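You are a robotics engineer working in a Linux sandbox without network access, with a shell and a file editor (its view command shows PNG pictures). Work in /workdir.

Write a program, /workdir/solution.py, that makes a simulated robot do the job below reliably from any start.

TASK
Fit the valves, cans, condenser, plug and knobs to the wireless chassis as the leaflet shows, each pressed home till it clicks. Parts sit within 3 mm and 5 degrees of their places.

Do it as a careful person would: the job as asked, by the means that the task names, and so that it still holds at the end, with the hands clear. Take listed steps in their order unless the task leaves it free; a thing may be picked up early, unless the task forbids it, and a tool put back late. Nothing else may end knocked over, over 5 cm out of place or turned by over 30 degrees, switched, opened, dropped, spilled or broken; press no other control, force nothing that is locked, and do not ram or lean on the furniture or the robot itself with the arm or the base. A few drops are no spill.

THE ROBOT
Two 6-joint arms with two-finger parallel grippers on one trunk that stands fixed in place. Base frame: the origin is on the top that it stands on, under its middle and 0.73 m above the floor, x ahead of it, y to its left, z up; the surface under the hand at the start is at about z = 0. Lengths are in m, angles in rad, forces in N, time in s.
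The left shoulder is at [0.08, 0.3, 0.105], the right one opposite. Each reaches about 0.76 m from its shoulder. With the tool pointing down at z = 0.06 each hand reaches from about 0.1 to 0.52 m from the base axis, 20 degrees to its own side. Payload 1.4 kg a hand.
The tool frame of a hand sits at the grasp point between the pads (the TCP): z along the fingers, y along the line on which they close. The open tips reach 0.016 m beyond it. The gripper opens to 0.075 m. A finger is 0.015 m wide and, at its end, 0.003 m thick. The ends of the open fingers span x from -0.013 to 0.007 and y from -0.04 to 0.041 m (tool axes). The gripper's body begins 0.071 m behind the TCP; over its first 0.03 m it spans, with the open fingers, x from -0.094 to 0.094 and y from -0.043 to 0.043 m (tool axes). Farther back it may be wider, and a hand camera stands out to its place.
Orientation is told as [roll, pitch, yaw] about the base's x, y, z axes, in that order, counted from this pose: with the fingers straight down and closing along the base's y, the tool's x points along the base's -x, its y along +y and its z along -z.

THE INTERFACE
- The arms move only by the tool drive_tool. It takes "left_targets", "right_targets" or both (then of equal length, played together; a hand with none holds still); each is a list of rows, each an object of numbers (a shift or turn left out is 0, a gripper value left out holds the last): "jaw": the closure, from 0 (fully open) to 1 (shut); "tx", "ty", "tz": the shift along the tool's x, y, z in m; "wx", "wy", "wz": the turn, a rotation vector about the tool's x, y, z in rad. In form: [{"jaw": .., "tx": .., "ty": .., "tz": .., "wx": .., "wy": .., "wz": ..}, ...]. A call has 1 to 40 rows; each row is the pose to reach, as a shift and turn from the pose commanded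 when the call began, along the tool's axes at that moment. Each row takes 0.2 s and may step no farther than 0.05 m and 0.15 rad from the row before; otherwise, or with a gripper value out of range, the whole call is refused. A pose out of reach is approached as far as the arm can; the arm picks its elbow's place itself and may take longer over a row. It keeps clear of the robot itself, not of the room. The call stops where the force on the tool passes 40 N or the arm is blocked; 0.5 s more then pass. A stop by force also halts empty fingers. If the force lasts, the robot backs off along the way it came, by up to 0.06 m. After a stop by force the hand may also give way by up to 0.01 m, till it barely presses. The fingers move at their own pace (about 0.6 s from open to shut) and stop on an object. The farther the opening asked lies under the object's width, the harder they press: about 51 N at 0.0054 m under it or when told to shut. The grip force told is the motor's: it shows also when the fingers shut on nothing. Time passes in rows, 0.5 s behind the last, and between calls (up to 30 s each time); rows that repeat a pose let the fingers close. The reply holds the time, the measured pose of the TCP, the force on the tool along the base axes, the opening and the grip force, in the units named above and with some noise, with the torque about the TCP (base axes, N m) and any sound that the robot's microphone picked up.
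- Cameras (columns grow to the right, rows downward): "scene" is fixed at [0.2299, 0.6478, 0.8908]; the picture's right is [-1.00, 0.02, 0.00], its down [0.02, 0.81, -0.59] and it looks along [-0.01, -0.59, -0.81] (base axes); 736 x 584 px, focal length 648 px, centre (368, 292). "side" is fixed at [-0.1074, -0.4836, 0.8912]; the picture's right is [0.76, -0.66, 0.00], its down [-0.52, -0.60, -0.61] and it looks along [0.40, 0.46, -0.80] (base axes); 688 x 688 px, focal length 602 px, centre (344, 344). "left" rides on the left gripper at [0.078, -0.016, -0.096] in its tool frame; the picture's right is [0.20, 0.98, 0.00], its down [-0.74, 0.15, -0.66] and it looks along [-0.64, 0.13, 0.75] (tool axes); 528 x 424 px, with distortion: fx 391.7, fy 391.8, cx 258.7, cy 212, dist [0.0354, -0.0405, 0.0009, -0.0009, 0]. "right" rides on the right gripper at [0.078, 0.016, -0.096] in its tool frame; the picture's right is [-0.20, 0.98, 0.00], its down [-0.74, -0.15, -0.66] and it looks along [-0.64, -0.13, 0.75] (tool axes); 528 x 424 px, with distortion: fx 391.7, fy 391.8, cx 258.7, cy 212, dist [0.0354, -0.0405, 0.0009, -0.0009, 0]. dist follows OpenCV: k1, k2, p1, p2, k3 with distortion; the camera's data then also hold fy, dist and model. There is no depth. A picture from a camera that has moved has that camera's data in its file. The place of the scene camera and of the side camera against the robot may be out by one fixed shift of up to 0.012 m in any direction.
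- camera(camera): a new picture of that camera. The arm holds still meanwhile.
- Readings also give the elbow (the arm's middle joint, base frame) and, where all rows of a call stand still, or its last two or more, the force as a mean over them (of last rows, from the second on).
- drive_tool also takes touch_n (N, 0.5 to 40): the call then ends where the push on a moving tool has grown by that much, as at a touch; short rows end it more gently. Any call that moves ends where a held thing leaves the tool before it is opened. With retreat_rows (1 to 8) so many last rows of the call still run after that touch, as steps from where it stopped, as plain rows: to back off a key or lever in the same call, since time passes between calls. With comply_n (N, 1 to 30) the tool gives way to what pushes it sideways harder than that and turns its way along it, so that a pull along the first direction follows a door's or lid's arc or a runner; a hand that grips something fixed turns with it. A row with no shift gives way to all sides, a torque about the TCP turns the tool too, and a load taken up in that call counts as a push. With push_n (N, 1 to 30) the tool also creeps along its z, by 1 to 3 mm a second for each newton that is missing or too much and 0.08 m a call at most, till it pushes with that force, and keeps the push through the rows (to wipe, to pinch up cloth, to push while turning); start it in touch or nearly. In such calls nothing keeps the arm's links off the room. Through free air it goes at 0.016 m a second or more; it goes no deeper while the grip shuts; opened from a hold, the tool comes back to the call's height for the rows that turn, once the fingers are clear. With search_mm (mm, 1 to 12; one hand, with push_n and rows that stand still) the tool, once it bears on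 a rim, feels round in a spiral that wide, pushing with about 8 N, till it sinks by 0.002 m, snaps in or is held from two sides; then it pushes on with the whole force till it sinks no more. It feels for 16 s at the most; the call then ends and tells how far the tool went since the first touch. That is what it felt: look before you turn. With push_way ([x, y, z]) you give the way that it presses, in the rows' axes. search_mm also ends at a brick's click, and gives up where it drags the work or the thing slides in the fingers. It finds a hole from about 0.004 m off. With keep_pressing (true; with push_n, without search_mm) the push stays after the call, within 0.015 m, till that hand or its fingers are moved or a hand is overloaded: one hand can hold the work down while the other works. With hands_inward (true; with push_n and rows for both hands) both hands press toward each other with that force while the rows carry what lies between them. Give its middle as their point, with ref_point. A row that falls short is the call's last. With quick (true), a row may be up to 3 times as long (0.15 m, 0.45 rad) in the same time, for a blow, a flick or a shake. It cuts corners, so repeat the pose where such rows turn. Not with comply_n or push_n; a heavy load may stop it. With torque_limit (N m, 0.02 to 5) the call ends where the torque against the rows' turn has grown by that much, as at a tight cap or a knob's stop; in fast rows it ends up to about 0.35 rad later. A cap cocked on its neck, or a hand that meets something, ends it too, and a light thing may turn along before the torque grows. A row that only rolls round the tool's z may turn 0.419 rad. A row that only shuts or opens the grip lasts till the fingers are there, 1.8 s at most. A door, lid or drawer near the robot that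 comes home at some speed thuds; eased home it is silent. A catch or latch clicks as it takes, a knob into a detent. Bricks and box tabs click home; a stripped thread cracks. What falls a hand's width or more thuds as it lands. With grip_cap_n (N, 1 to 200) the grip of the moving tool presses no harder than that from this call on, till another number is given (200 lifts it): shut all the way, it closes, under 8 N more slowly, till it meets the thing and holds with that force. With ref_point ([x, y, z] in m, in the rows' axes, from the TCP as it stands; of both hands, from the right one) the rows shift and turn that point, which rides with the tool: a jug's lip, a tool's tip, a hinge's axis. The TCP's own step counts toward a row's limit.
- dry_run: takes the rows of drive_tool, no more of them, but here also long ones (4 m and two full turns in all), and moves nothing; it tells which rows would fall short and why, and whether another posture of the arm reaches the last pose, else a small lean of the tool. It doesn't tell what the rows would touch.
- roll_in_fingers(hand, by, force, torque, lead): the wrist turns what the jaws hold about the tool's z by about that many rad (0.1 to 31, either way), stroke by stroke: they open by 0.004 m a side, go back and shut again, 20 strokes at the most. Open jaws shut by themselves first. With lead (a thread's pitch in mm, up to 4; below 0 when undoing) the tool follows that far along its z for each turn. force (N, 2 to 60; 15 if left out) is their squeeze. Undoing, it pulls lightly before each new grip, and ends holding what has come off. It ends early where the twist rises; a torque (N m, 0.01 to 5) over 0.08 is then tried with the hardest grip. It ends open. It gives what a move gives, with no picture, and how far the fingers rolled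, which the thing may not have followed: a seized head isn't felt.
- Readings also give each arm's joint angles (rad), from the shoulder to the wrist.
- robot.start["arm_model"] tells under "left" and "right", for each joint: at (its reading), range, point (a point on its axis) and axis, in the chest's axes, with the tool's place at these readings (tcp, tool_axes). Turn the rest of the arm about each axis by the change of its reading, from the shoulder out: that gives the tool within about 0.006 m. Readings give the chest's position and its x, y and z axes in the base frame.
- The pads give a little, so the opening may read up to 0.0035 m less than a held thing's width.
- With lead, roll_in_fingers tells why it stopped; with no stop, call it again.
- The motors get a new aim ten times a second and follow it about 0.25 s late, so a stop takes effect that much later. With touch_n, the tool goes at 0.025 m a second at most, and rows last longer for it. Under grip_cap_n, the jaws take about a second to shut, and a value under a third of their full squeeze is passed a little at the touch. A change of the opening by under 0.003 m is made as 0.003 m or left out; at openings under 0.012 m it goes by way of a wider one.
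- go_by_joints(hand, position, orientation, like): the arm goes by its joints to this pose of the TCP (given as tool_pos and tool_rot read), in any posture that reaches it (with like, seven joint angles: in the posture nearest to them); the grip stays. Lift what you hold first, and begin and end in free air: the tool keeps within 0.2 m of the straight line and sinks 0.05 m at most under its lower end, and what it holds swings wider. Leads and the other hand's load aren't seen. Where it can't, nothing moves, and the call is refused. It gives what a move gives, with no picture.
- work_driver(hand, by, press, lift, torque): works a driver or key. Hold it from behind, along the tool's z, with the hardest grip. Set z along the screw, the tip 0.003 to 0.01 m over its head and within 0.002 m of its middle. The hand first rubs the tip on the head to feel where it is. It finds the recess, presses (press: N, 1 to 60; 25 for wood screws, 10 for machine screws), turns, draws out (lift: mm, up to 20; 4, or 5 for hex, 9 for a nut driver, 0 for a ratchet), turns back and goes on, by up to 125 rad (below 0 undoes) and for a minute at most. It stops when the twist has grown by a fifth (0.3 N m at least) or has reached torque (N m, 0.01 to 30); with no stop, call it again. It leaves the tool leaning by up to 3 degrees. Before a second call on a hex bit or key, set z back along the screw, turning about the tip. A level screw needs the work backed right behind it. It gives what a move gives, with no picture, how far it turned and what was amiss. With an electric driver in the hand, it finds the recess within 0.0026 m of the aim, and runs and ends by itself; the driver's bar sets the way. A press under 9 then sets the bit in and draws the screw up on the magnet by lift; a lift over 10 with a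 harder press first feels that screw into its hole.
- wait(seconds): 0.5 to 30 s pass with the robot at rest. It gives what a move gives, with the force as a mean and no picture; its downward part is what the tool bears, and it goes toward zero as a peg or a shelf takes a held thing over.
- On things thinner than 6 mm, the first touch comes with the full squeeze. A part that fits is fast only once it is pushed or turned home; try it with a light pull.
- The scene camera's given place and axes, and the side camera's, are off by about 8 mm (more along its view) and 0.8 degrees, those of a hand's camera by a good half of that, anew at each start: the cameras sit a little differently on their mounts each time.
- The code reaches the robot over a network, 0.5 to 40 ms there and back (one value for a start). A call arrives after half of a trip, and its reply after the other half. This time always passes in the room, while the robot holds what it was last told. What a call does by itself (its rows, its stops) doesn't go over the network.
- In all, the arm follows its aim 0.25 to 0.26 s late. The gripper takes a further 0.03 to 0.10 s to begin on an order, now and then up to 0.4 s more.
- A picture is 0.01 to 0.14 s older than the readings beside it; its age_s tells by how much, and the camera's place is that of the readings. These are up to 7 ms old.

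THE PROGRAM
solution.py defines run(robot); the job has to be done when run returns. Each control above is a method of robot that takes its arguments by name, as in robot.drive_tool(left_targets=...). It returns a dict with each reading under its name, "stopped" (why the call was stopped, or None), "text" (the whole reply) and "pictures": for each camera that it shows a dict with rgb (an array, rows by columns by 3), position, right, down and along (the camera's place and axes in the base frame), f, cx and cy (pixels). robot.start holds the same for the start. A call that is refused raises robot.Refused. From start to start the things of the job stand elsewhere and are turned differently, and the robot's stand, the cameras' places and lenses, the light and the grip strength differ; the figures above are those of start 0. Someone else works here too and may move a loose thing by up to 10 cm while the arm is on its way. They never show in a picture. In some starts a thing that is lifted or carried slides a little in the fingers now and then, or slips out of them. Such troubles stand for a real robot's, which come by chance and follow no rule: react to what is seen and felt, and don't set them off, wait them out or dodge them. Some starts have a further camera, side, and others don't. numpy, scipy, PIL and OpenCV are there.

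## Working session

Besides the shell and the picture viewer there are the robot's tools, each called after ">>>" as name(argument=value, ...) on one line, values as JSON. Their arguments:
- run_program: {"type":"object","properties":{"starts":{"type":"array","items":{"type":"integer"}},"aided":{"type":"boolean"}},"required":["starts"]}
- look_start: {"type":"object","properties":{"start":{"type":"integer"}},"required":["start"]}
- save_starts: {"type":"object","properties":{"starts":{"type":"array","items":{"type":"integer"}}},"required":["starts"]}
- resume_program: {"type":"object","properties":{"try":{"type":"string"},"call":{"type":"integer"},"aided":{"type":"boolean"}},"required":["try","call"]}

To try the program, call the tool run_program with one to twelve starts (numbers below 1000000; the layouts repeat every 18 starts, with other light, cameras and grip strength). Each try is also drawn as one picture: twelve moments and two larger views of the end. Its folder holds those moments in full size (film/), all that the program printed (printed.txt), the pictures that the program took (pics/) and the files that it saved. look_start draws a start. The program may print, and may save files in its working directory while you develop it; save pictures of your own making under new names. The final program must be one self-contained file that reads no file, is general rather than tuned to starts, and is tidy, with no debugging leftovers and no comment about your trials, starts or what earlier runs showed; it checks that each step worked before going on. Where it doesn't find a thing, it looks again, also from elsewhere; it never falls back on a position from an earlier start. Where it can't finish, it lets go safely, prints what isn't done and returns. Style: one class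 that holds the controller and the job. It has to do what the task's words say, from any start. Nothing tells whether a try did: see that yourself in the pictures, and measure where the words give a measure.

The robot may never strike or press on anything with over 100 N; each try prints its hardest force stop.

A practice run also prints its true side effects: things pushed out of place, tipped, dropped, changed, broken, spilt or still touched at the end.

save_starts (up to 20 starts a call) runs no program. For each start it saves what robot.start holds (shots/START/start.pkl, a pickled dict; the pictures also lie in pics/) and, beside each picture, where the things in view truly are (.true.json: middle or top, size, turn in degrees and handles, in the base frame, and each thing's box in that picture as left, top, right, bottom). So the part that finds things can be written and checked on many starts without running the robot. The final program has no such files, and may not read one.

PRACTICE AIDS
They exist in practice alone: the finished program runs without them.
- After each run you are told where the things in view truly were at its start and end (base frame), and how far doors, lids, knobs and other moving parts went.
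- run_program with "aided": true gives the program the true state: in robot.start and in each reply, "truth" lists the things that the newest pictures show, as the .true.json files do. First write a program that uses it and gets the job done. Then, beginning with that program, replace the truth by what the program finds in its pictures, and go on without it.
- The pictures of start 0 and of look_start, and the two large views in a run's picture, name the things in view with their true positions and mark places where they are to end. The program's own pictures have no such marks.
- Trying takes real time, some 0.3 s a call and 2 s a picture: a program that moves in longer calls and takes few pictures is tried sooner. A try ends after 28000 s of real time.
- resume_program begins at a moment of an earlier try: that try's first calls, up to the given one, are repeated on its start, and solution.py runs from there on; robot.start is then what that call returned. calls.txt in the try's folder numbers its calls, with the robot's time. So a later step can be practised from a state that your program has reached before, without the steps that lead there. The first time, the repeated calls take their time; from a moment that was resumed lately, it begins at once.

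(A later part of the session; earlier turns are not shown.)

```bash
cd /workdir; cat src/c_motion.py src/e_plan.py
```

```text
class Trouble(Exception):
    """A step didn't go as planned; the job looks round and tries again."""


class Assembler:
    """Drives both arms and does the job."""

    def __init__(self, robot):
        self.robot, self.random = robot, np.random.default_rng(0)
        self.arms = {hand: Record(
            joints=None, aim=None, aim_known=False, lag=np.zeros(6), friction=np.array([FRICTION, FRICTION]),
            mount=inverse(tool_reading(robot.start, hand)) @ camera_pose(robot.start["pictures"][hand]),
            errors=np.zeros(18), cast_odds=[], opening=FULL_OPENING, part=None, grip=None) for hand in SIDES}
        self.stands = {hand: Record(shape=ARM_FOOT, pose=arm_base(hand)) for hand in SIDES}
        self.pole = Record(shape=CAMERA_POLE, pose=np.eye(4))
        self.fixtures, self.sightings = {}, []
        self.parts = [Record(name=name, shape=SHAPES[name], pose=None, hand=None, fitted=False, failed=[]) for name, *_ in STEPS]
        self.clutter, self.caution, self.least_gap = None, 4, 0.001
        self.note(robot.start)

    # ---- Where the arms are. Errors: joint offsets, the camera's mount, the arm's stand ----

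    def note(self, reply):
        self.reply = reply
        for hand, arm in self.arms.items():
            arm.opening = reply[hand + "_opening"]
            self.note_pose(hand, tool_reading(reply, hand))

    def note_pose(self, hand, reading):
        arm, joints = self.arms[hand], solve_joints(inverse(arm_base(hand)) @ reading)[0]
        if arm.joints is not None:
            moved = joints - arm.joints
            arm.lag = np.clip(arm.lag - moved * (np.abs(moved) > 0.0015), -PLAY, PLAY)
        arm.joints = joints
        if arm.part:
            arm.part.pose = self.tool(hand) @ inverse(arm.grip)

    def frames(self, hand, joints, errors=None):
        errors = self.arms[hand].errors if errors is None else errors
        base = arm_base(hand) @ from_vector(errors[12:])
        return [base @ frame for frame in arm_frames(joints + errors[:6])]

    def tool(self, hand):
        return self.frames(hand, self.arms[hand].joints + self.arms[hand].lag)[3]

    def camera(self, hand, joints, errors=None):
        errors = self.arms[hand].errors if errors is None else errors
        return self.frames(hand, joints, errors)[3] @ self.arms[hand].mount @ from_vector(errors[6:12])

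    def joints_for(self, hand, tools):
        """The joints that put the tool there, and how far they stay from their limits."""
        errors = self.arms[hand].errors
        joints, margin = solve_joints(inverse(arm_base(hand) @ from_vector(errors[12:])) @ tools)
        joints = joints - errors[:6]
        return joints, np.minimum(margin, np.minimum(joints - JOINT_LOW, JOINT_HIGH - joints).min(-1))

    # ---- Room ----

    def things(self, but=()):
        return [thing for thing in [*self.fixtures.values(), *self.parts]
                if thing.pose is not None and not thing.hand and not any(thing is other for other in but)]

    def gap_to_things(self, balls, things):
        """The least gap between each set of balls and the table or any of the things."""
        centres, radii = balls[..., :3].reshape(-1, 3), balls[..., 3].ravel()
        gaps = np.minimum(centres[:, 2] - radii, FAR)
        for thing in things:
            tall = place(thing.pose, thing.shape.bounds.centre + thing.shape.bounds.half * CORNERS)
            low, high = tall.min(0) - FAR - 0.04, tall.max(0) + FAR + 0.04
            near = np.flatnonzero((centres[:, 2] < high[2]) & (centres[:, 1] > low[1]) & (centres[:, 1] < high[1]))
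            local = place(inverse(thing.pose), centres[near])
            close = gap_to(thing.shape.bounds, local) - radii[near] < gaps[near]
            near, local = near[close], local[close]
            for each in thing.shape.pieces if len(near) else ():
                gaps[near] = np.minimum(gaps[near], gap_to(each, local) - radii[near])
        return gaps.reshape(balls.shape[:-1]).min(-1)

    def hand_balls(self, hand, opening=None):
        """The gripper in the tool's frame; as it is now, with what it holds, if no opening is given."""
        arm = self.arms[hand]
        balls = [finger_balls(arm.opening if opening is None else opening), palm_balls(hand)]
        if opening is None and arm.part:
            balls.append(place_balls(inverse(arm.grip), part_balls(arm.part.shape)))
        return np.vstack(balls)

    def arm_balls(self, hand, joints, hand_balls):
        return [place_balls(frame, balls) for frame, balls in zip(self.frames(hand, joints), LINK_BALLS + [hand_balls])]

    def room(self, hand, joints, hand_balls, things, other_joints=None):
        """The least gap that the arm leaves to the things, to itself and to the other arm, for each posture."""
        upper, fore, wrist, gripper = self.arm_balls(hand, joints, hand_balls)
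        moving = np.concatenate([upper[..., 4:, :], fore, wrist, gripper], -2)
        gap = self.gap_to_things(moving, things + [self.pole, self.stands[OTHER[hand]]])
        palm = place_balls(self.frames(hand, joints)[3], self.hand_balls(hand, FULL_OPENING)[::2])
        gap = np.minimum(gap, self.gap_to_things(gripper, [self.stands[hand]]))
        gap = np.minimum(gap, gap_between(palm, upper))
        if other_joints is not None:
            other = np.vstack(self.arm_balls(OTHER[hand], other_joints, self.hand_balls(OTHER[hand])))
            middle = moving[..., :3].mean(-2)
            other = other[cdist(other[:, :3], middle.reshape(-1, 3)).min(1) < 0.45]
            if len(other):
                gap = np.minimum(gap, gap_between(moving, other))
        return gap

    def free_room(self, hand, joints):
        """The room for the arm as it is now. Till the table is surveyed, it keeps high and back."""
        balls = self.hand_balls(hand)
        gap = self.room(hand, joints, balls, self.things(), self.arms[OTHER[hand]].joints)
        x, y, z, radius = np.moveaxis(np.concatenate(self.arm_balls(hand, joints, balls)[1:], -2), -1, 0)
        if "leaflet" not in self.fixtures:
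            gap = np.minimum(gap, (0.87 * (0.44 - x) + 0.5 * z - radius).min(-1))
        return np.minimum(gap, self.gap_to_clutter(np.stack([x, y, z, radius], -1)))

    def gap_to_clutter(self, balls):
        """The least gap between each set of balls and whatever else lies on the table."""
        if self.clutter is None:
            return (balls[..., 2] - balls[..., 3]).min(-1) - 0.1
        index = np.clip(np.round((balls[..., :3] - FIRST_CELL) / CELL), 0, np.subtract(CELLS, 1)).astype(int)
        outside = np.maximum(norm(balls[..., :3] - FIRST_CELL - CELL * index) - CELL, 0)
        gaps = self.clutter[tuple(np.moveaxis(index, -1, 0))]
        return (np.where(gaps > 0, np.hypot(gaps, outside), gaps + outside) - balls[..., 3]).min(-1)

    # ---- Moves ----

    def drive(self, hand, aims, opening=None, pace=1.0):
        """Leads the motors through these aims, in rows as short as they need to be."""
        arm, rows = self.arms[hand], []
        for start, end in zip([arm.aim, *aims], aims):
            tools = arm_frames(np.linspace(start, end, 9))[3]
            steps = to_vector(inverse(tools[:-1]) @ tools[1:])
            length = 8 * max(norm(steps[:, :3]).max() / 0.045, norm(steps[:, 3:]).max() / 0.135)
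            rows += list(np.linspace(start, end, 2 + int(length / pace))[1:])
        jaw = {} if opening is None else {"jaw": float(np.clip(1 - opening / FULL_OPENING, 0, 1))}
        for first in range(0, len(rows), 20):
            chunk = np.array(rows[first:first + 20])
            steps = to_vector(inverse(arm_frames(arm.aim)[3]) @ arm_frames(chunk)[3]).tolist()
            targets = [dict(zip(("tx", "ty", "tz", "wx", "wy", "wz"), step), **jaw) for step in steps]
            self.note(self.robot.drive_tool(**{hand + "_targets": targets}))
            arm.aim = chunk[-1]
            if self.reply["stopped"] or "out of reach" in self.reply["text"]:
                reason = self.reply["stopped"] or "a pose was out of reach"
                self.reset_aim(hand)
                raise Trouble(reason)

    def reset_aim(self, hand):
        """Rows count from the pose last commanded, which a stop leaves unknown; this commands a known one."""
        arm = self.arms[hand]
        arm.aim, arm.aim_known = arm.joints, False
        pose = arm_base(hand) @ arm_frames(arm.aim)[3]
        try:
            self.note(self.robot.go_by_joints(
                hand=hand, position=pose[:3, 3].tolist(), like=self.reply[hand + "_joint angles"],
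                orientation=Rotation.from_matrix(pose[:3, :3] @ DOWN[:3, :3]).as_euler("xyz").tolist()))
            arm.aim_known = not self.reply["stopped"]
        except self.robot.Refused:
            pass

    def route(self, hand, goal):
        """Postures that lead to the goal through free air, or None."""
        start = self.arms[hand].joints
        tight = self.free_room(hand, np.array([start, goal]))
        nodes, checked = np.array([start, goal]), {}
        for scatter in (0, 0.25, 0.5, 0.8):
            if scatter:
                ends = np.array([start, goal, (start + goal) / 2, rest_posture(hand)])
                extra = np.repeat(ends, 40, 0) + self.random.normal(0, scatter, (160, 6)) * (0.6, 0.6, 0.6, 1, 1, 1)
                extra = np.clip(extra, JOINT_LOW + 0.1, JOINT_HIGH - 0.08)
                extra = extra[solve_joints(arm_frames(extra)[3])[1] > 0.05]
                nodes = np.vstack([nodes, extra[self.free_room(hand, extra) > 1.5 * BERTH]])
            costs = cdist(nodes * JOINT_REACH, nodes * JOINT_REACH) + 0.02
            for (i, j), clear in checked.items():
                costs[i, j] *= clear
            for _ in range(120):
                before = dijkstra(costs, indices=0, return_predecessors=True)[1]
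                if before[1] < 0:
                    break
                chain = [1]
                while chain[0]:
                    chain.insert(0, before[chain[0]])
                for i, j in zip(chain, chain[1:]):
                    if (i, j) not in checked:
                        checked[i, j] = self.is_clear(hand, nodes[i], nodes[j], [start, goal], tight)
                    if not checked[i, j]:
                        costs[i, j] = 0
                        break
                else:
                    return nodes[chain[1:]]
        return None

    def is_clear(self, hand, start, end, ends, tight):
        """Whether a straight way keeps its berth; near ends that have less, it needs no more than they have."""
        way = np.linspace(start, end, 3 + int(np.abs(end - start) @ JOINT_REACH / 0.02))
        needed = np.minimum(tight, BERTH) - 0.002 + 0.1 * np.abs(way[:, None] - ends) @ JOINT_REACH
        return bool((self.free_room(hand, way) >= np.minimum(needed.min(1), BERTH)).all())

    def travel(self, hand, goal):
        route = self.route(hand, goal)
        if route is None:
            raise Trouble(f"no free way for the {hand} arm")
        self.follow(hand, route)

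    def follow(self, hand, route):
        """Goes along a route, easing into each of its postures."""
        arm, aims = self.arms[hand], []
        for start, end in zip([arm.joints, *route], route):
            lead = FRICTION * np.clip((end - start) / 0.02, -1, 1)
            last = max(0.0, 1 - 0.03 / (np.abs(end - start) @ JOINT_REACH + 1e-9))
            aims += [start + lead, start + last * (end - start) + lead, end + lead, end + lead]
        self.drive(hand, aims, pace=0.8)
        if not arm.aim_known:
            self.reset_aim(hand)

    def nudge(self, hand, tool, learn=True):
        """One short move of each joint that is off, aimed beyond its goal by its play and friction."""
        arm, each = self.arms[hand], np.arange(6)
        miss = self.joints_for(hand, tool)[0] - arm.joints - arm.lag
        off, way, side = np.abs(miss) > 0.0018, np.sign(miss), (miss > 0).astype(int)
        goal = arm.joints + arm.lag + miss + way * PLAY
        aim = np.where(off, goal + way * arm.friction[side, each], arm.joints + (arm.friction[1] - arm.friction[0]) / 2)
        self.drive(hand, [(arm.aim + aim) / 2, aim, aim])
        if learn:
            short = 0.6 * off * np.clip(way * (goal - arm.joints), -0.008, 0.004)
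            arm.friction[side, each] = np.clip(arm.friction[side, each] + short, 0.1 * FRICTION, 2.2 * FRICTION)

    def settle(self, hand, tool, tries=4, within=0.001, point=np.eye(4)):
        """Brings the tool to a near pose, till a point that rides with it is close enough."""
        for _ in range(tries):
            miss = to_vector(inverse(tool @ point) @ self.tool(hand) @ point)
            if norm(miss[:3]) < within and norm(miss[3:]) < 12 * within:
                return
            self.nudge(hand, tool)

    def slide(self, hand, tool, step=0.008):
        """Moves the tool along a straight line."""
        arm, start = self.arms[hand], self.tool(hand)
        way = to_vector(inverse(start) @ tool)
        count = 1 + int(max(norm(way[:3]) / step, norm(way[3:]) / 0.05))
        joints, margin = self.joints_for(hand, start @ from_vector(np.linspace(0, 1, count + 1)[:, None] * way))
        if margin[1:].min() < min(margin[0], 0) - 0.005:
            raise Trouble("a straight move leaves the arm's reach")
        rate = np.clip(np.diff(joints, axis=0) / 0.002, -1, 1)
        lead = rate * np.where(rate > 0, arm.friction[1], arm.friction[0])
        self.drive(hand, np.clip([joints[0] + lead[0], *(joints[1:] + lead)], JOINT_LOW - 0.03, JOINT_HIGH + 0.03))

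    def set_jaws(self, hand, opening):
        self.drive(hand, [self.arms[hand].aim] * 3, opening)

    # ---- Planning: how to take a part, to pass it on and to put it in ----

    def path_costs(self, hand, paths, widths, things, costs, groups):
        """Adds to each cost that of leading the hand along a path which starts at a grip.

        Of each group of paths only the cheapest is kept. Also tells the gap beside the fingers.
        """
        joints, margin = self.joints_for(hand, paths)
        costs, beside = costs + 3 * tightness(margin.min(1), 0.2, 0.03), np.zeros(len(costs))
        for steps, wanted in ((slice(0, 1), 0.0045), (slice(1, None), 0.008)):
            live = np.flatnonzero(np.isfinite(costs))
            for some in np.array_split(live, 1 + len(live) // 1000) if len(live) else ():
                fingers = place_balls(paths[some, steps], finger_balls(widths[some], FINE_MARKS, SWEEP)[:, None])
                beside[some] = self.gap_to_things(fingers, things).min(1)
                costs[some] += self.caution * tightness(beside[some], wanted, self.least_gap)
                costs[some] += np.clip(-self.gap_to_clutter(fingers[:, 0]) / 0.015 + 0.3, 0, 2)
        live = np.flatnonzero(np.isfinite(costs))
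        for some in np.array_split(live, 1 + len(live) // 1000) if len(live) else ():
            ends = joints[some][:, [0, -1]]
            gap = self.room(hand, ends, palm_balls(hand), things, rest_posture(OTHER[hand])).min(1)
            costs[some] += 4 * tightness(gap, 0.018, 0.004)
            palm = place_balls(paths[some, 0], palm_balls(hand))
            costs[some] += np.clip(-self.gap_to_clutter(palm) / 0.015 + 0.3, 0, 3)
        best = costs.reshape(groups, -1).argmin(1) + np.arange(groups) * (len(costs) // groups)
        return Record(costs=costs[best], tools=paths[best, 0], beside=beside[best])

    def pick_costs(self, hand, part, grips):
        """For each grip, the cheapest way to reach it where the part lies and to lift the part."""
        tools = (part.pose @ spins_of(part.shape, 24) @ grips.poses[:, None]).reshape(-1, 4, 4)
        paths = np.stack([tools, tools @ shift(z=-0.006), tools @ shift(z=-0.02), shift(z=0.02) @ tools,
                          shift(z=LIFT) @ tools, tools @ shift(z=-APPROACH)], 1)
        each = len(tools) // len(grips.poses)
        costs = np.repeat(grips.costs, each) + 0.5 * tightness(-tools[:, 2, 2], 1, 0.45) + 4 * tools[:, 2, 1] ** 2
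        costs[np.abs(tools[:, 2, 1]) > 0.6] = np.inf
        for other_hand, tool in part.failed:
            costs += 1.5 * (other_hand == hand) * np.exp(-(norm(to_vector(inverse(tool) @ tools) * (1, 1, 1, .04, .04, .04)) / 0.015) ** 2)
        return self.path_costs(hand, paths, np.repeat(grips.widths, each), self.things(but=[part]), costs, len(grips.poses))

    def put_costs(self, hand, part, grips, goal, rise):
        """For each grip, the cheapest way to lower the part from that height to the goal, and to leave it."""
        tools = (goal @ spins_of(part.shape, 24) @ grips.poses[:, None]).reshape(-1, 4, 4)
        each = len(tools) // len(grips.poses)
        top = np.maximum(rise, np.repeat(part.shape.length + 0.022 - grips.poses[:, 2, 3], each))
        paths = shift(z=np.c_[0 * top, 0 * top + 0.006, top / 2, top]) @ tools[:, None]
        costs = grips.costs + tightness(grips.slants + 0.8, 0.8, 0) + 1.5 * tightness(1.25 - grips.slants, 0.75, 0)
        costs = np.repeat(costs, each)
        live, chassis = np.isfinite(costs), self.fixtures["chassis"]
        seen = place(inverse(tools[live] @ self.arms[hand].mount) @ chassis.pose, chassis.shape.edges[::8, :3])
        seen = (np.abs(seen[..., 0]) < 0.62 * seen[..., 2]) & (np.abs(seen[..., 1] / seen[..., 2] + 0.22) < 0.28)
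        costs[live] += 2 * tightness(seen.mean(1), 0.2, 0)
        return self.path_costs(hand, paths, np.repeat(grips.widths, each), self.things(but=[part]), costs, len(grips.poses))

    def best_pass(self, giver, part, firsts, first_costs, seconds, second_costs):
        """The cheapest way to pass a part from one of the first grips to one of the second, or None."""
        spins = spins_of(part.shape, 12)
        i, j, k = grid(spread_out(firsts, first_costs, 24), spread_out(seconds, second_costs, 30), np.arange(len(spins)))
        first, second, costs = firsts.poses[i], spins[k] @ seconds.poses[j], first_costs[i] + second_costs[j]
        live = np.flatnonzero((first[:, :3, 2] * second[:, :3, 2]).sum(1) < 0.6)
        gaps = np.full(len(i), FAR)
        for most, back_first, back_second in ((None, 0, 0), (600, 0, 0.012), (400, 0.012, 0), (300, 0, 0.03), (200, 0.03, 0)):
            live = live[np.argsort((costs + self.caution * tightness(gaps, 0.011, 0.002))[live])[:most]]
            for some in np.array_split(live, 1 + len(live) // 1000) if len(live) else ():
                gaps[some] = np.minimum(gaps[some], gap_in_passing(
                    giver, first[some] @ shift(z=-back_first), second[some] @ shift(z=-back_second),
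                    firsts.widths[i[some]], seconds.widths[j[some]]))
            live = live[gaps[live] > 0.002]
        costs, best = costs + self.caution * tightness(gaps, 0.011, 0.002), None
        for n in live[np.argsort(costs[live])][:60]:
            if best is None or costs[n] < best.cost - 0.2:
                meeting = self.meeting(giver, first[n], second[n])
                if meeting and (best is None or costs[n] + meeting.cost < best.cost):
                    best = Record(cost=costs[n] + meeting.cost, first=i[n], second=second[n], width=seconds.widths[j[n]],
                                  gap=gaps[n], pose=meeting.pose, why=(first_costs[i[n]], second_costs[j[n]], meeting.cost))
        return best

    def meeting(self, giver, first, second, count=4000):
        """The best pose in the air for a part that both hands hold by these grips, or None."""
        poses = shift(*self.random.uniform((0.2, -0.18, 0.15), (0.44, 0.18, 0.32), (count, 3)).T)
        poses[:, :3, :3] = Rotation.from_quat(self.random.normal(size=(count, 4))).as_matrix()
        costs, postures, things = 3 * (poses[:, 2, 3] - 0.15), {}, self.things()
        for hand, grip in ((giver, first), (OTHER[giver], second)):
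            postures[hand], margin = self.joints_for(hand, poses[:, None] @ grip @ shift(z=[0, -APPROACH]))
            costs += 2 * tightness(margin.min(1), 0.25, 0.05) + 0.5 * np.maximum(np.abs(postures[hand][:, 0, 4]) - 1, 0)
        live = np.argsort(costs)[:min(30, np.isfinite(costs).sum())]
        if not len(live):
            return None
        links = {}
        for hand in SIDES:
            balls = self.hand_balls(hand, 0.05)
            costs[live] += 2 * tightness(self.room(hand, postures[hand][live], balls, things).min(1), FAR, BERTH)
            links[hand] = self.arm_balls(hand, postures[hand][live, 0], balls)
        for hand in SIDES:
            gap = gap_between(np.concatenate(links[hand][:3], -2), np.concatenate(links[OTHER[hand]], -2))
            costs[live] += 2 * tightness(gap, FAR, 0.012)
        best = live[costs[live].argmin()]
        return Record(cost=costs[best], pose=poses[best]) if np.isfinite(costs[best]) else None

    def plan(self, part, goal, rise):
        """The cheapest way to get a part, which lies or is held, to its goal, or None."""
        grips = grips_of(part.name)
        puts = {hand: self.put_costs(hand, part, grips, goal, rise) for hand in SIDES if hand != part.hand}
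        firsts = grip_table(part.shape, self.arms[part.hand].grip[None]) if part.hand else grips
        if part.hand:
            firsts.costs[:] = np.minimum(firsts.costs, 2)
            picks, direct = {part.hand: None}, {part.hand: self.put_costs(part.hand, part, firsts, goal, rise)}
        else:
            picks, direct = {hand: self.pick_costs(hand, part, grips) for hand in SIDES}, puts
        plans = []
        for hand, pick in picks.items():
            costs = (pick.costs if pick else 0) + direct[hand].costs
            plans.append(Record(cost=costs.min(), hand=hand, first=costs.argmin(), passing=None))
        for hand, pick in picks.items():
            costs, later = pick.costs if pick else firsts.costs, puts[OTHER[hand]].costs + PASSING_COST
            if costs.min() + later.min() < min(each.cost for each in plans):
                passing = self.best_pass(hand, part, firsts, costs, grips, later)
                plans += [Record(cost=passing.cost, hand=hand, first=passing.first, passing=passing)] if passing else []
        best = min(plans, key=lambda each: each.cost)
        if not np.isfinite(best.cost):
            self.why = {h: (p and p.costs.min(), direct[h].costs.min()) for h, p in picks.items()}
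            return None
        best.put, best.width, best.grip = direct[best.hand].tools[best.first], firsts.widths[best.first], firsts.poses[best.first]
        if not part.hand:
            best.tool, best.beside = picks[best.hand].tools[best.first], picks[best.hand].beside[best.first]
            best.pick_cost = picks[best.hand].costs[best.first]
        return best
```

```bash
cd /workdir; cat src/d_scene.py src/b_wfind.py
```

```text
    # ---- Looking ----

    def look(self, hand):
        picture = self.robot.camera(camera=hand)["pictures"][hand]
        self.note_pose(hand, camera_pose(picture) @ inverse(self.arms[hand].mount))
        return self.view_of(hand, picture, {name: (arm.joints + arm.lag, arm.opening) for name, arm in self.arms.items()})

    def view_of(self, hand, picture, postures):
        """The first few pictures of a camera also tell its colour cast."""
        lens, tone = straighten(picture)
        height, width = np.array(tone.shape[:2]) // COARSE
        shades = shade_of(tone[:height * COARSE, :width * COARSE].reshape(height, COARSE, width, COARSE, 3).mean((1, 3)))
        odds = self.arms[hand].cast_odds
        if len(odds) < 6:
            odds.append(colour_odds(np.float32(shades[2:height // 2:9, 4::9].reshape(-1, 3) - CASTS[:, None])).max(-1).sum(-1))
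        likeness = likeness_of(shades - CASTS[sum(odds).argmax()])
        return self.locate(Record(hand=hand, lens=lens, tone=tone, likeness=likeness, postures=postures))

    def locate(self, view):
        """Gives a view its camera's pose and the depth of the robot in it, by the latest calibration."""
        view.camera, solids = self.camera(view.hand, view.postures[view.hand][0]), []
        for hand, (joints, opening) in view.postures.items():
            balls = self.arm_balls(hand, joints, palm_balls(hand))
            solids += solids_of(finger_pieces(opening), self.frames(hand, joints)[3])
            solids += ball_solids(np.vstack(balls[:2] if hand == view.hand else balls))
            solids += solids_of(ARM_FOOT.pieces, self.stands[hand].pose)
        height, width = view.likeness.shape[:2]
        depth = first_hit(view.camera[:3, 3], rays_of(view, *grid(np.arange(height), np.arange(width))), solids)[0]
        view.depth = cv2.erode(np.float32(depth).reshape(height, width), np.ones((3, 3)), borderType=cv2.BORDER_REPLICATE)
        view.depth[int(0.88 * height):] = 0   # the lowest rows show the gripper's own body
        return view

    def survey(self, hand, spots, count, distances=(0.22, 0.34), lowest=0.8):
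        """Yields views that together show the spots from several sides, none looking flatter than lowest."""
        arm, tries = self.arms[hand], 12000
        heading, roll = self.random.uniform(-np.pi, np.pi, (2, tries))
        aimed = shift(*spots[self.random.integers(len(spots), size=tries)].T) @ turn("z", heading)
        aimed = aimed @ turn("y", np.pi / 2 + self.random.uniform(lowest, np.pi / 2, tries)) @ turn("z", roll)
        cameras = aimed @ shift(z=-self.random.uniform(*distances, tries)) @ turn("x", -0.17)
        joints, margin = self.joints_for(hand, cameras @ inverse(arm.mount))
        chosen = np.flatnonzero((margin > 0.08) & (np.abs(joints[:, 4]) < 1.2))[:500]
        chosen = chosen[self.free_room(hand, joints[chosen]) > 1.25 * BERTH] if len(chosen) else chosen
        joints, local = joints[chosen], place(inverse(cameras[chosen]), spots)
        across, down = np.moveaxis(local[..., :2] / np.maximum(local[..., 2:], 0.01), -1, 0)
        shown = (np.abs(across) < 0.58) & (down > -0.46) & (down < np.where(np.abs(across) < 0.14, 0.3, -0.06))
        worth = shown * np.minimum(distances[0] / norm(local), 1)
        rays, fresh, novel = unit(spots - cameras[chosen][:, None, :3, 3]), np.ones(worth.shape), np.ones(len(joints))
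        while count and novel.any():
            gain = (worth * fresh).sum(1) * novel * np.exp(-0.25 * np.abs(joints - arm.joints) @ JOINT_REACH)
            best = np.argmax(gain + 1e-9 * novel)
            novel *= 1 - np.exp(-(norm(joints - joints[best]) / 0.9) ** 2)
            route = self.route(hand, joints[best])
            if route is not None:
                self.follow(hand, route)
                fresh *= 1 - worth[best] * (0.4 + 0.6 * np.exp(-(norm(rays - rays[best]) / 0.4) ** 2))
                count -= 1
                yield self.look(hand)

    # ---- Calibration on the chassis and the boards ----

    def sight(self, view, name, reach=0):
        """Fits a fixture in a view, seeking it that many pixels off, and keeps where the camera was against it."""
        fixture, pivot = self.fixtures[name], view.camera @ SIGHTING_POINT
        if len(outline(view, fixture.shape, fixture.pose)[0]) < 100:
            return None
        guess = Record(shape=fixture.shape, pose=slide_onto(view, fixture, reach) if reach else fixture.pose)
        found = fit([view], guess, pivot, np.repeat((0.01, 0.04) if reach else (0.004, 0.015), 3), (5, 4, 3, 2, 1.5),
                    play=(0.0004, 0.002), others=self.things(but=[fixture]) + [arm.part for arm in self.arms.values() if arm.part])
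        if found.match < 0.75 or found.count < 80:
            return None
        self.sightings.append(Record(hand=view.hand, name=name, joints=view.postures[view.hand][0],
                                     seen=inverse(found.pose) @ pivot,
                                     weight=np.linalg.cholesky(found.information + 1e-3 * np.eye(6)).T))
        return found

    def calibrate(self):
        """Finds the arms' errors and the fixtures' places that best explain all sightings."""
        names = list(dict.fromkeys(each.name for each in self.sightings))
        poses, groups = np.array([self.fixtures[name].pose for name in names]), []
        for index, hand in enumerate(SIDES):
            rows = [(names.index(each.name), each.joints, each.seen, each.weight) for each in self.sightings if each.hand == hand]
            groups += [(hand, slice(18 * index, 18 * index + 18), *map(np.array, zip(*rows)))] if rows else []

        def moved(values):
            x, y, heading = values[36:].reshape(-1, 3).T
            return poses @ shift(x, y) @ turn("z", heading)

        def misfits(values):
            result = [values[:36] / np.tile(ERROR_SPREAD, 2), values[36:] / 0.1]
            for hand, errors, which, joints, seen, weight in groups:
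                miss = inverse(moved(values)[which] @ seen) @ self.camera(hand, joints, values[errors]) @ SIGHTING_POINT
                result.append((weight @ to_vector(miss)[..., None]).ravel())
            return np.concatenate(result)

        start = np.r_[self.arms["left"].errors, self.arms["right"].errors, np.zeros(3 * len(names))]
        values = least_squares(misfits, start, loss="soft_l1", f_scale=2.5, x_scale=0.01, max_nfev=30).x
        self.arms["left"].errors, self.arms["right"].errors = values[:18], values[18:36]
        for name, pose in zip(names, moved(values)):
            self.fixtures[name].pose = pose

    # ---- Finding things ----

    def find_fixture(self, name, views, cells, xs, ys, headings, slope=0.0):
        """Seeks a fixture that stands on the table within these bounds, and notes it if its edges fit."""
        x, y, heading = (self.random.uniform(*bounds, 30000) for bounds in (xs, ys, headings))
        shape, best = FIXTURES[name], None
        poses = shift(x, y) @ turn("z", heading) @ turn("x", slope)
        sought = make_shape([piece("paper", block((-211, 211), (5, 40), (-4, 0)))]) if slope else shape
        for pose in search(cells, sought, poses, (0.006, 0.006, 0, 0, 0, 0.04), self.random, 6 if slope else 3, shape.bounds.half * CORNERS, 1):
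            guess = Record(shape=shape, pose=pose)
            if len(views) == 1:
                guess.pose = slide_onto(views[0], guess, 30)
            loose = 0.03 if len(views) == 1 else 0.005
            found = fit(views, guess, origin_of(pose), (0.01, 0.01, loose / 3, loose, loose, 0.05), (8, 6, 4, 3, 2, 1.5),
                        others=self.things())
            if found.count > 300 and (best is None or found.match > best.match):
                best = found
        if best is not None and best.match > (0.6 if "board" in name else 0.85):
            heading = np.arctan2(best.pose[1, 0], best.pose[0, 0])
            pose = best.pose if slope else shift(*best.pose[:2, 3]) @ turn("z", heading)
            self.fixtures[name] = Record(name=name, shape=shape, pose=pose, hand=None, match=best.match)
        return name in self.fixtures

    def fit_part(self, views, shape, pose, others, blurs=(6, 4, 3, 2, 1.3), spread=(0.005, 0.15), most=10, resting=True):
        """Fits a part in the nearest views that show it, and rates the fit by its edges and colours."""
        middle = pose @ shift(z=shape.length / 2)
        depths = [(middle[:3, 3] - view.camera[:3, 3]) @ view.camera[:3, 2] for view in views]
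        views = [views[k] for k in np.argsort(depths) if 0.04 < depths[k] < 0.45 and shows(views[k], middle[:3, 3])]
        if not views:
            return Record(shape=shape, pose=pose, rating=0.0, match=0.0, colour=0.0, around=0.0, count=0)
        others = [other for other in others if gap_to(other.shape.bounds, place(inverse(other.pose), middle[:3, 3])) < 0.12]
        spread = np.repeat(spread, 3) * (1, 1, 1, 1, 1, 1e-3 if shape.round else 1)
        found = fit(views[:most], Record(shape=shape, pose=pose), middle, spread, blurs, others=others)
        found.shape = shape
        found.colour, found.around = colour_match(views[:most], found, others)
        found.rating = (0.5 * found.match + 0.25 * found.colour + 0.3 * min(found.around, 0.8)) * found.count / (found.count + 10)
        if resting:
            found.rating -= min(20 * max(abs(self.height_over_ground(found)) - 0.003, 0), 0.15)
        return found

    def height_over_ground(self, part):
        """How far a part floats over the table, a board or the deck; below nought if it is sunk into one."""
        corners = place(part.pose, np.vstack([each.corners for each in part.shape.pieces]))
        corners = np.vstack([corners, (corners + corners[::-1]) / 2, (corners + np.roll(corners, 32, 0)) / 2])
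        return min([corners[:, 2].min()] + [gap_to(fixture.shape.pieces[0], place(inverse(fixture.pose), corners)).min()
                                            for name, fixture in self.fixtures.items() if name != "leaflet"])

    def offers_for(self, shape, views, cells, known, count):
        """Fits of a shape at the places that have its colours, each the best of many ways to lie or stand."""
        looks = cells.colours[..., :11, [each.colour for each in shape.pieces]].sum(-1) * (cells.seen[..., :11] > 0.8)
        odds = np.float64(looks.ravel()) ** 2 + 1e-12
        spots = np.unravel_index(self.random.choice(odds.size, 30000, p=odds / odds.sum()), looks.shape)
        stances, middle = stances_of(shape), shift(z=shape.length / 2)
        poses = shift(*(FIRST_CELL + CELL * np.transpose(spots)).T) @ self.random.choice(stances, 30000)
        poses = search(cells, shape, poses, (0.004, 0.004, 0.003, 0.1, 0.1, 0.15), self.random, 6 * count, middle[None, :3, 3], 1.6)

        def best_of(guesses, most):
            rough = [self.fit_part(views, shape, guess, known, (6, 4, 2.5), (0.005, 0.25), 4) for guess in guesses]
            return [self.fit_part(views, shape, each.pose, known) for each in sorted(rough, key=lambda each: -each.rating)[:most]]

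        tried = [np.zeros(3)]
        for pose in [each.pose for each in best_of(poses, count) if each.rating > 0.6] + list(poses[:count - 2]):
            if norm(tried - (pose @ middle)[:3, 3]).min() > 0.012:
                tried.append((pose @ middle)[:3, 3])
                best = max(best_of([pose, *origin_of(pose @ middle) @ stances], 3), key=lambda each: each.rating)
                yield self.polish(views, best, known) if best.rating > 0.65 else best

    def polish(self, views, found, others):
        """A fit may have caught on an edge beside the right one, so it is tried again from poses near by."""
        middle = shift(z=found.shape.length / 2)
        steps = [np.eye(4), DOWN, shift(z=0.007), shift(z=-0.007), *turn("x", [0.4, -0.4]), *turn("y", [0.4, -0.4])]
        steps = steps[:4] if found.shape.length > 0.04 else steps
        trials = [self.fit_part(views, found.shape, found.pose @ middle @ step @ inverse(middle), others, (4, 2.5, 1.7, 1.3))
                  for step in steps]
        return max([found, *trials], key=lambda each: each.rating)

    def find_parts(self, views, parts):
        """Seeks these parts anywhere that the views show. The best fit is taken first, and so on."""
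        for part in parts:
            part.pose = None
        for count, least in ((2, 0.84), (4, 0.8), (6, 0.76)):
            known = self.things()
            cells, lost = gather(views, known), [part.name for part in parts if part.pose is None]
            offers = [(name, offer) for name in dict.fromkeys(lost)
                      for offer in self.offers_for(SHAPES[name], views, cells, known, count * lost.count(name))]
            self.offers = getattr(self, "offers", []) + offers
            for name, offer in sorted(offers, key=lambda each: -each[1].rating):
                wanted = [part for part in parts if part.name == name and part.pose is None]
                middle = place_balls(offer.pose, np.array([(*offer.shape.bounds.centre, 0)]))
                if wanted and offer.rating > least and self.gap_to_things(middle, self.things()) > 0.002:
                    wanted[0].pose, wanted[0].rating = offer.pose, offer.rating
                    self.tell_ends(wanted[0], views)
            if all(part.pose is not None for part in parts):
                break

    def tell_ends(self, part, views):
        """Turns a can end for end where its dot says so, and notes whether that is sure."""
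        part.sure = part.name != "can"
        if not part.sure:
            solids = [solid for other in self.things(but=[part]) for solid in solids_of(other.shape.pieces, other.pose)]
            votes = sum(dot_votes(view, part.pose, solids) for view in views)
            part.pose = part.pose @ shift(z=part.shape.length) @ DOWN if votes < 0 else part.pose
            part.sure, part.votes = abs(votes) > 0.45, votes

    def map_clutter(self, views):
        """Notes how far each cell is from the heaps of cells through which nothing known shows."""
        cells = gather(views, self.things())
        filled = ndimage.binary_opening((cells.seen > 0.5) & (cells.colours[..., 0] < 0.15), np.ones((3, 3, 2)))
        filled &= np.cumsum((cells.seen > 0.5) & ~filled, axis=2) < 5
        filled[..., 12:] = False
        self.clutter = CELL * (ndimage.distance_transform_edt(~filled) - ndimage.distance_transform_edt(filled))


# ---- Colours, and a grid of cells over the table that gathers what the views show ----

CASTS = np.stack(grid(np.arange(-0.05, 0.111, 0.005), np.arange(-0.125, 0.036, 0.005), [0]), -1)
CELL, CELLS, FIRST_CELL = 0.006, (100, 220, 17), np.array([0.075, -0.64, 0.002])


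def shade_of(tone):
    return np.log(np.stack([tone[..., 0] / tone[..., 1], tone[..., 2] / tone[..., 1], tone.mean(-1)], -1))


def colour_odds(shades):
    """The log likelihood of each colour."""
    table = np.float32(list(COLOURS.values()))
    cos, sin = unit(table[:, :2] + np.float32([0.03, -0.04])).T
    red, blue, light = (shades[..., k, None] - table[:, k] for k in range(3))
    stray = ((red * cos + blue * sin) / table[:, 3]) ** 2 + ((blue * cos - red * sin) / table[:, 4]) ** 2
    return -5 * np.log1p((stray + (light / table[:, 5]) ** 2) / 7) - np.log(table[:, 3:].prod(1))


def likeness_of(shades):
    """How like each colour these shades are, from 0 to 1."""
    odds = colour_odds(np.float32(shades))
    return np.float16(np.minimum(1.3 * np.exp(0.5 * (odds - odds.max(-1, keepdims=True))), 1))


def cast_rays(view, rows, columns, things):
    """How deep each coarse pixel's ray runs, the colour that it should end on, and which thing has that.

    Where the robot is in the way, the depth is nought.
    """
    solids = [solid for thing in things for solid in solids_of(thing.shape.pieces, thing.pose)]
    owners = [(each.colour, index) for index, thing in enumerate(things) for each in thing.shape.pieces]
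    depth, which = first_hit(view.camera[:3, 3], rays_of(view, rows, columns), solids)
    return np.where(view.depth[rows, columns] < depth, 0, depth), *np.array(owners + [(0, -1)])[which].T


def gather(views, things):
    """For each cell, how much more it looks like each colour than like what is known to lie behind it.

    In place of the table's colour it tells how well the known things show through the cell.
    """
    centres = np.float32(FIRST_CELL + CELL * np.stack(grid(*map(np.arange, CELLS)), -1))
    sums = np.zeros((len(centres), len(COLOURS) + 1), np.float32)
    for view in views:
        height, width = view.depth.shape
        depth, behind, _ = cast_rays(view, *grid(np.arange(height), np.arange(width)), things)
        likeness = np.float32(view.likeness).reshape(len(depth), -1)
        known = likeness[np.arange(len(behind)), behind, None]
        evidence = np.hstack([known, np.maximum(likeness[:, 1:] - known, 0), np.ones_like(known)])
        local = (centres - np.float32(view.camera[:3, 3])) @ np.float32(view.camera[:3, :3])
        near = np.flatnonzero((local[:, 2] > 0.05) & (local[:, 2] < 0.5) & (np.abs(local[:, 0]) < 0.75 * local[:, 2]))
        local = local[near]
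        column, row = np.floor((local[:, :2] / local[:, 2:] * view.lens.diagonal()[:2] + view.lens[:2, 2]) / COARSE).T
        pixel = np.clip(row * width + column, 0, len(depth) - 1).astype(int)
        seen = (column >= 0) & (column < width) & (row >= 0) & (row < height) & (local[:, 2] < depth[pixel])
        sums[near[seen]] += evidence[pixel[seen]] * np.minimum(0.3 / local[seen, 2:], 1) ** 2
    return Record(colours=(sums[:, :-1] / (sums[:, -1:] + 0.3)).reshape(*CELLS, -1), seen=sums[:, -1].reshape(CELLS))


def stances_of(shape):
    """Ways for a part to lie or stand, with its middle at the origin."""
    if shape.round:
        heading, tilt, spin = np.r_[circle_of(10), 0, 0], np.r_[np.full(10, 0.5), 0, 1], 0
    else:
        heading, spin = grid(circle_of(8), [0, 0.5])
        heading, tilt, spin = np.r_[heading, circle_of(8)], np.repeat([0.5, 0, 1], (16, 4, 4)), np.r_[spin, np.zeros(8)]
    return turn("z", heading) @ turn("y", np.pi * tilt) @ turn("z", np.pi * spin) @ shift(z=-shape.length / 2)


def probes_of(shape, random):
    """Points just under a shape's skin, which should show its colours, and points round it, which should be open."""
    points = shape.bounds.centre + (shape.bounds.half + 0.02) * random.uniform(-1, 1, (40000, 3))
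    gaps = np.array([gap_to(each, points) for each in shape.pieces])
    colours, gaps = np.array([each.colour for each in shape.pieces])[gaps.argmin(0)], gaps.min(0)
    odds, count = (np.abs(gaps + 0.0035) < 0.0035) * 1.0, int(70 + 900 * shape.bounds.half.max())
    odds /= np.sqrt(np.bincount(colours, odds)[colours] + 1)
    chosen = np.r_[random.choice(len(points), count, p=odds / odds.sum()),
                   random.choice(np.flatnonzero(np.abs(gaps - 0.015) < 0.005), count)]
    return points[chosen], colours[chosen]


def search(cells, shape, poses, spread, random, count, marks, openness):
    """The best poses that these grow into by the cells' colours, with the shape's marks at distinct places."""
    points, colours = probes_of(shape, random)
    padded, middle = np.pad(cells.colours, ((1, 1),) * 3 + ((0, 0),)).ravel(), shift(*shape.bounds.centre)
    strides, half = np.cumprod([len(COLOURS), CELLS[2] + 2, CELLS[1] + 2])[::-1], len(points) // 2

    def rate(trials):
        index = np.int32((place(np.float32(trials), np.float32(points)) - np.float32(FIRST_CELL - 1.5 * CELL)) / CELL)
        index = np.clip(index, 0, np.int32(CELLS) + 1) @ np.int32(strides)
        found = padded[index + colours]
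        return found[..., :half].mean(-1) * (1 + openness * padded[index[..., half:]].mean(-1)) - 0.7 * found[..., half:].mean(-1)

    def distinct(trials, ratings, most):
        order = np.argsort(-ratings)[:12000]
        spots, kept, free = place(trials[order], marks), [], np.ones(len(order), bool)
        while free.any() and len(kept) < most:
            kept.append(free.argmax())
            free &= norm(spots - spots[kept[-1]]).max(1) > max(0.015, 0.4 * shape.bounds.half.max())
        return trials[order[kept]]

    poses = distinct(poses, np.concatenate([rate(some) for some in np.array_split(poses, 10)]), 30 + 2 * count)
    for scale in (1, 1, 0.7, 0.7, 0.5, 0.3):
        steps = from_vector(random.normal(0, scale, (40 * len(poses), 6)) * spread).reshape(40, -1, 4, 4)
        steps[0] = np.eye(4)
        trials = origin_of(poses @ middle) @ steps @ inverse(origin_of(poses @ middle)) @ poses
        ratings = rate(trials)
        poses = trials[ratings.argmax(0), np.arange(len(poses))]
    return distinct(poses, ratings.max(0), count)


def colour_match(views, thing, others):
    """How like their colours a thing's pieces look, and how well the known things show just round it."""
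    inside, around = np.zeros((2, len(COLOURS))), np.array([0, 1.0])
    centre, half = thing.shape.bounds.centre, thing.shape.bounds.half
    for view in views:
        corners = project(view, place(thing.pose, centre + (half + 0.004) * CORNERS)) // COARSE
        low, high = np.int32(np.clip([corners.min(0), corners.max(0) + 1], 0, view.likeness.shape[1::-1]))
        if (high > low).all():
            rows, columns = grid(np.arange(low[1], high[1]), np.arange(low[0], high[0]))
            depth, colour, owner = cast_rays(view, rows, columns, [thing, *others])
            likeness, shown = view.likeness[rows, columns, colour], depth > 0
            own = shown & (owner == 0)
            inside += [np.bincount(colour[own], weights, len(COLOURS)) for weights in (likeness[own], None)]
            apart = cv2.distanceTransform(np.uint8(owner != 0).reshape((high - low)[::-1]), cv2.DIST_L2, 3).ravel()
            rim = shown & (apart > 1.5) & (apart < 4)
            around += likeness[rim].sum(dtype=float), rim.sum()
    return (inside[0] / np.sqrt(inside[1] + 1)).sum() / (np.sqrt(inside[1]).sum() + 1e-9), around[0] / around[1]


def dot_votes(view, pose, solids):
    """Above nought where a can's end shows its dark dot or lacks it as this pose says, else below nought."""
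    eye, angles, votes = view.camera[:3, 3], circle_of(12), 0.0
    rings = np.r_[0.0015, 0.0085][:, None, None] * np.c_[np.cos(angles), np.sin(angles), 0 * angles]
    centres = np.stack(grid(*[np.linspace(-0.004, 0.004, 9)] * 2, [0]), -1)
    for height, outward in ((0, -1), (SHAPES["can"].length, 1)):
        end = pose @ shift(z=height)
        facing, points = outward * unit(eye - end[:3, 3]) @ end[:3, 2], place(end, 1.4 * rings[1])
        if facing > 0.3 and shows(view, points).all() and first_hit(eye, points - eye, solids)[0].min() > 1:
            pixels = np.float32(project(view, place(end, (centres[:, None, None] + rings).reshape(-1, 24, 3))))
            light = np.log(cv2.remap(view.tone, pixels, None, cv2.INTER_LINEAR, borderMode=cv2.BORDER_REPLICATE).mean(-1))
            contrast = (light[:, 12:].min(1) - light[:, :12].mean(1)).max()
            votes += outward * facing * np.clip(contrast / 0.08 - 1, -1, 1)
    return votes
```

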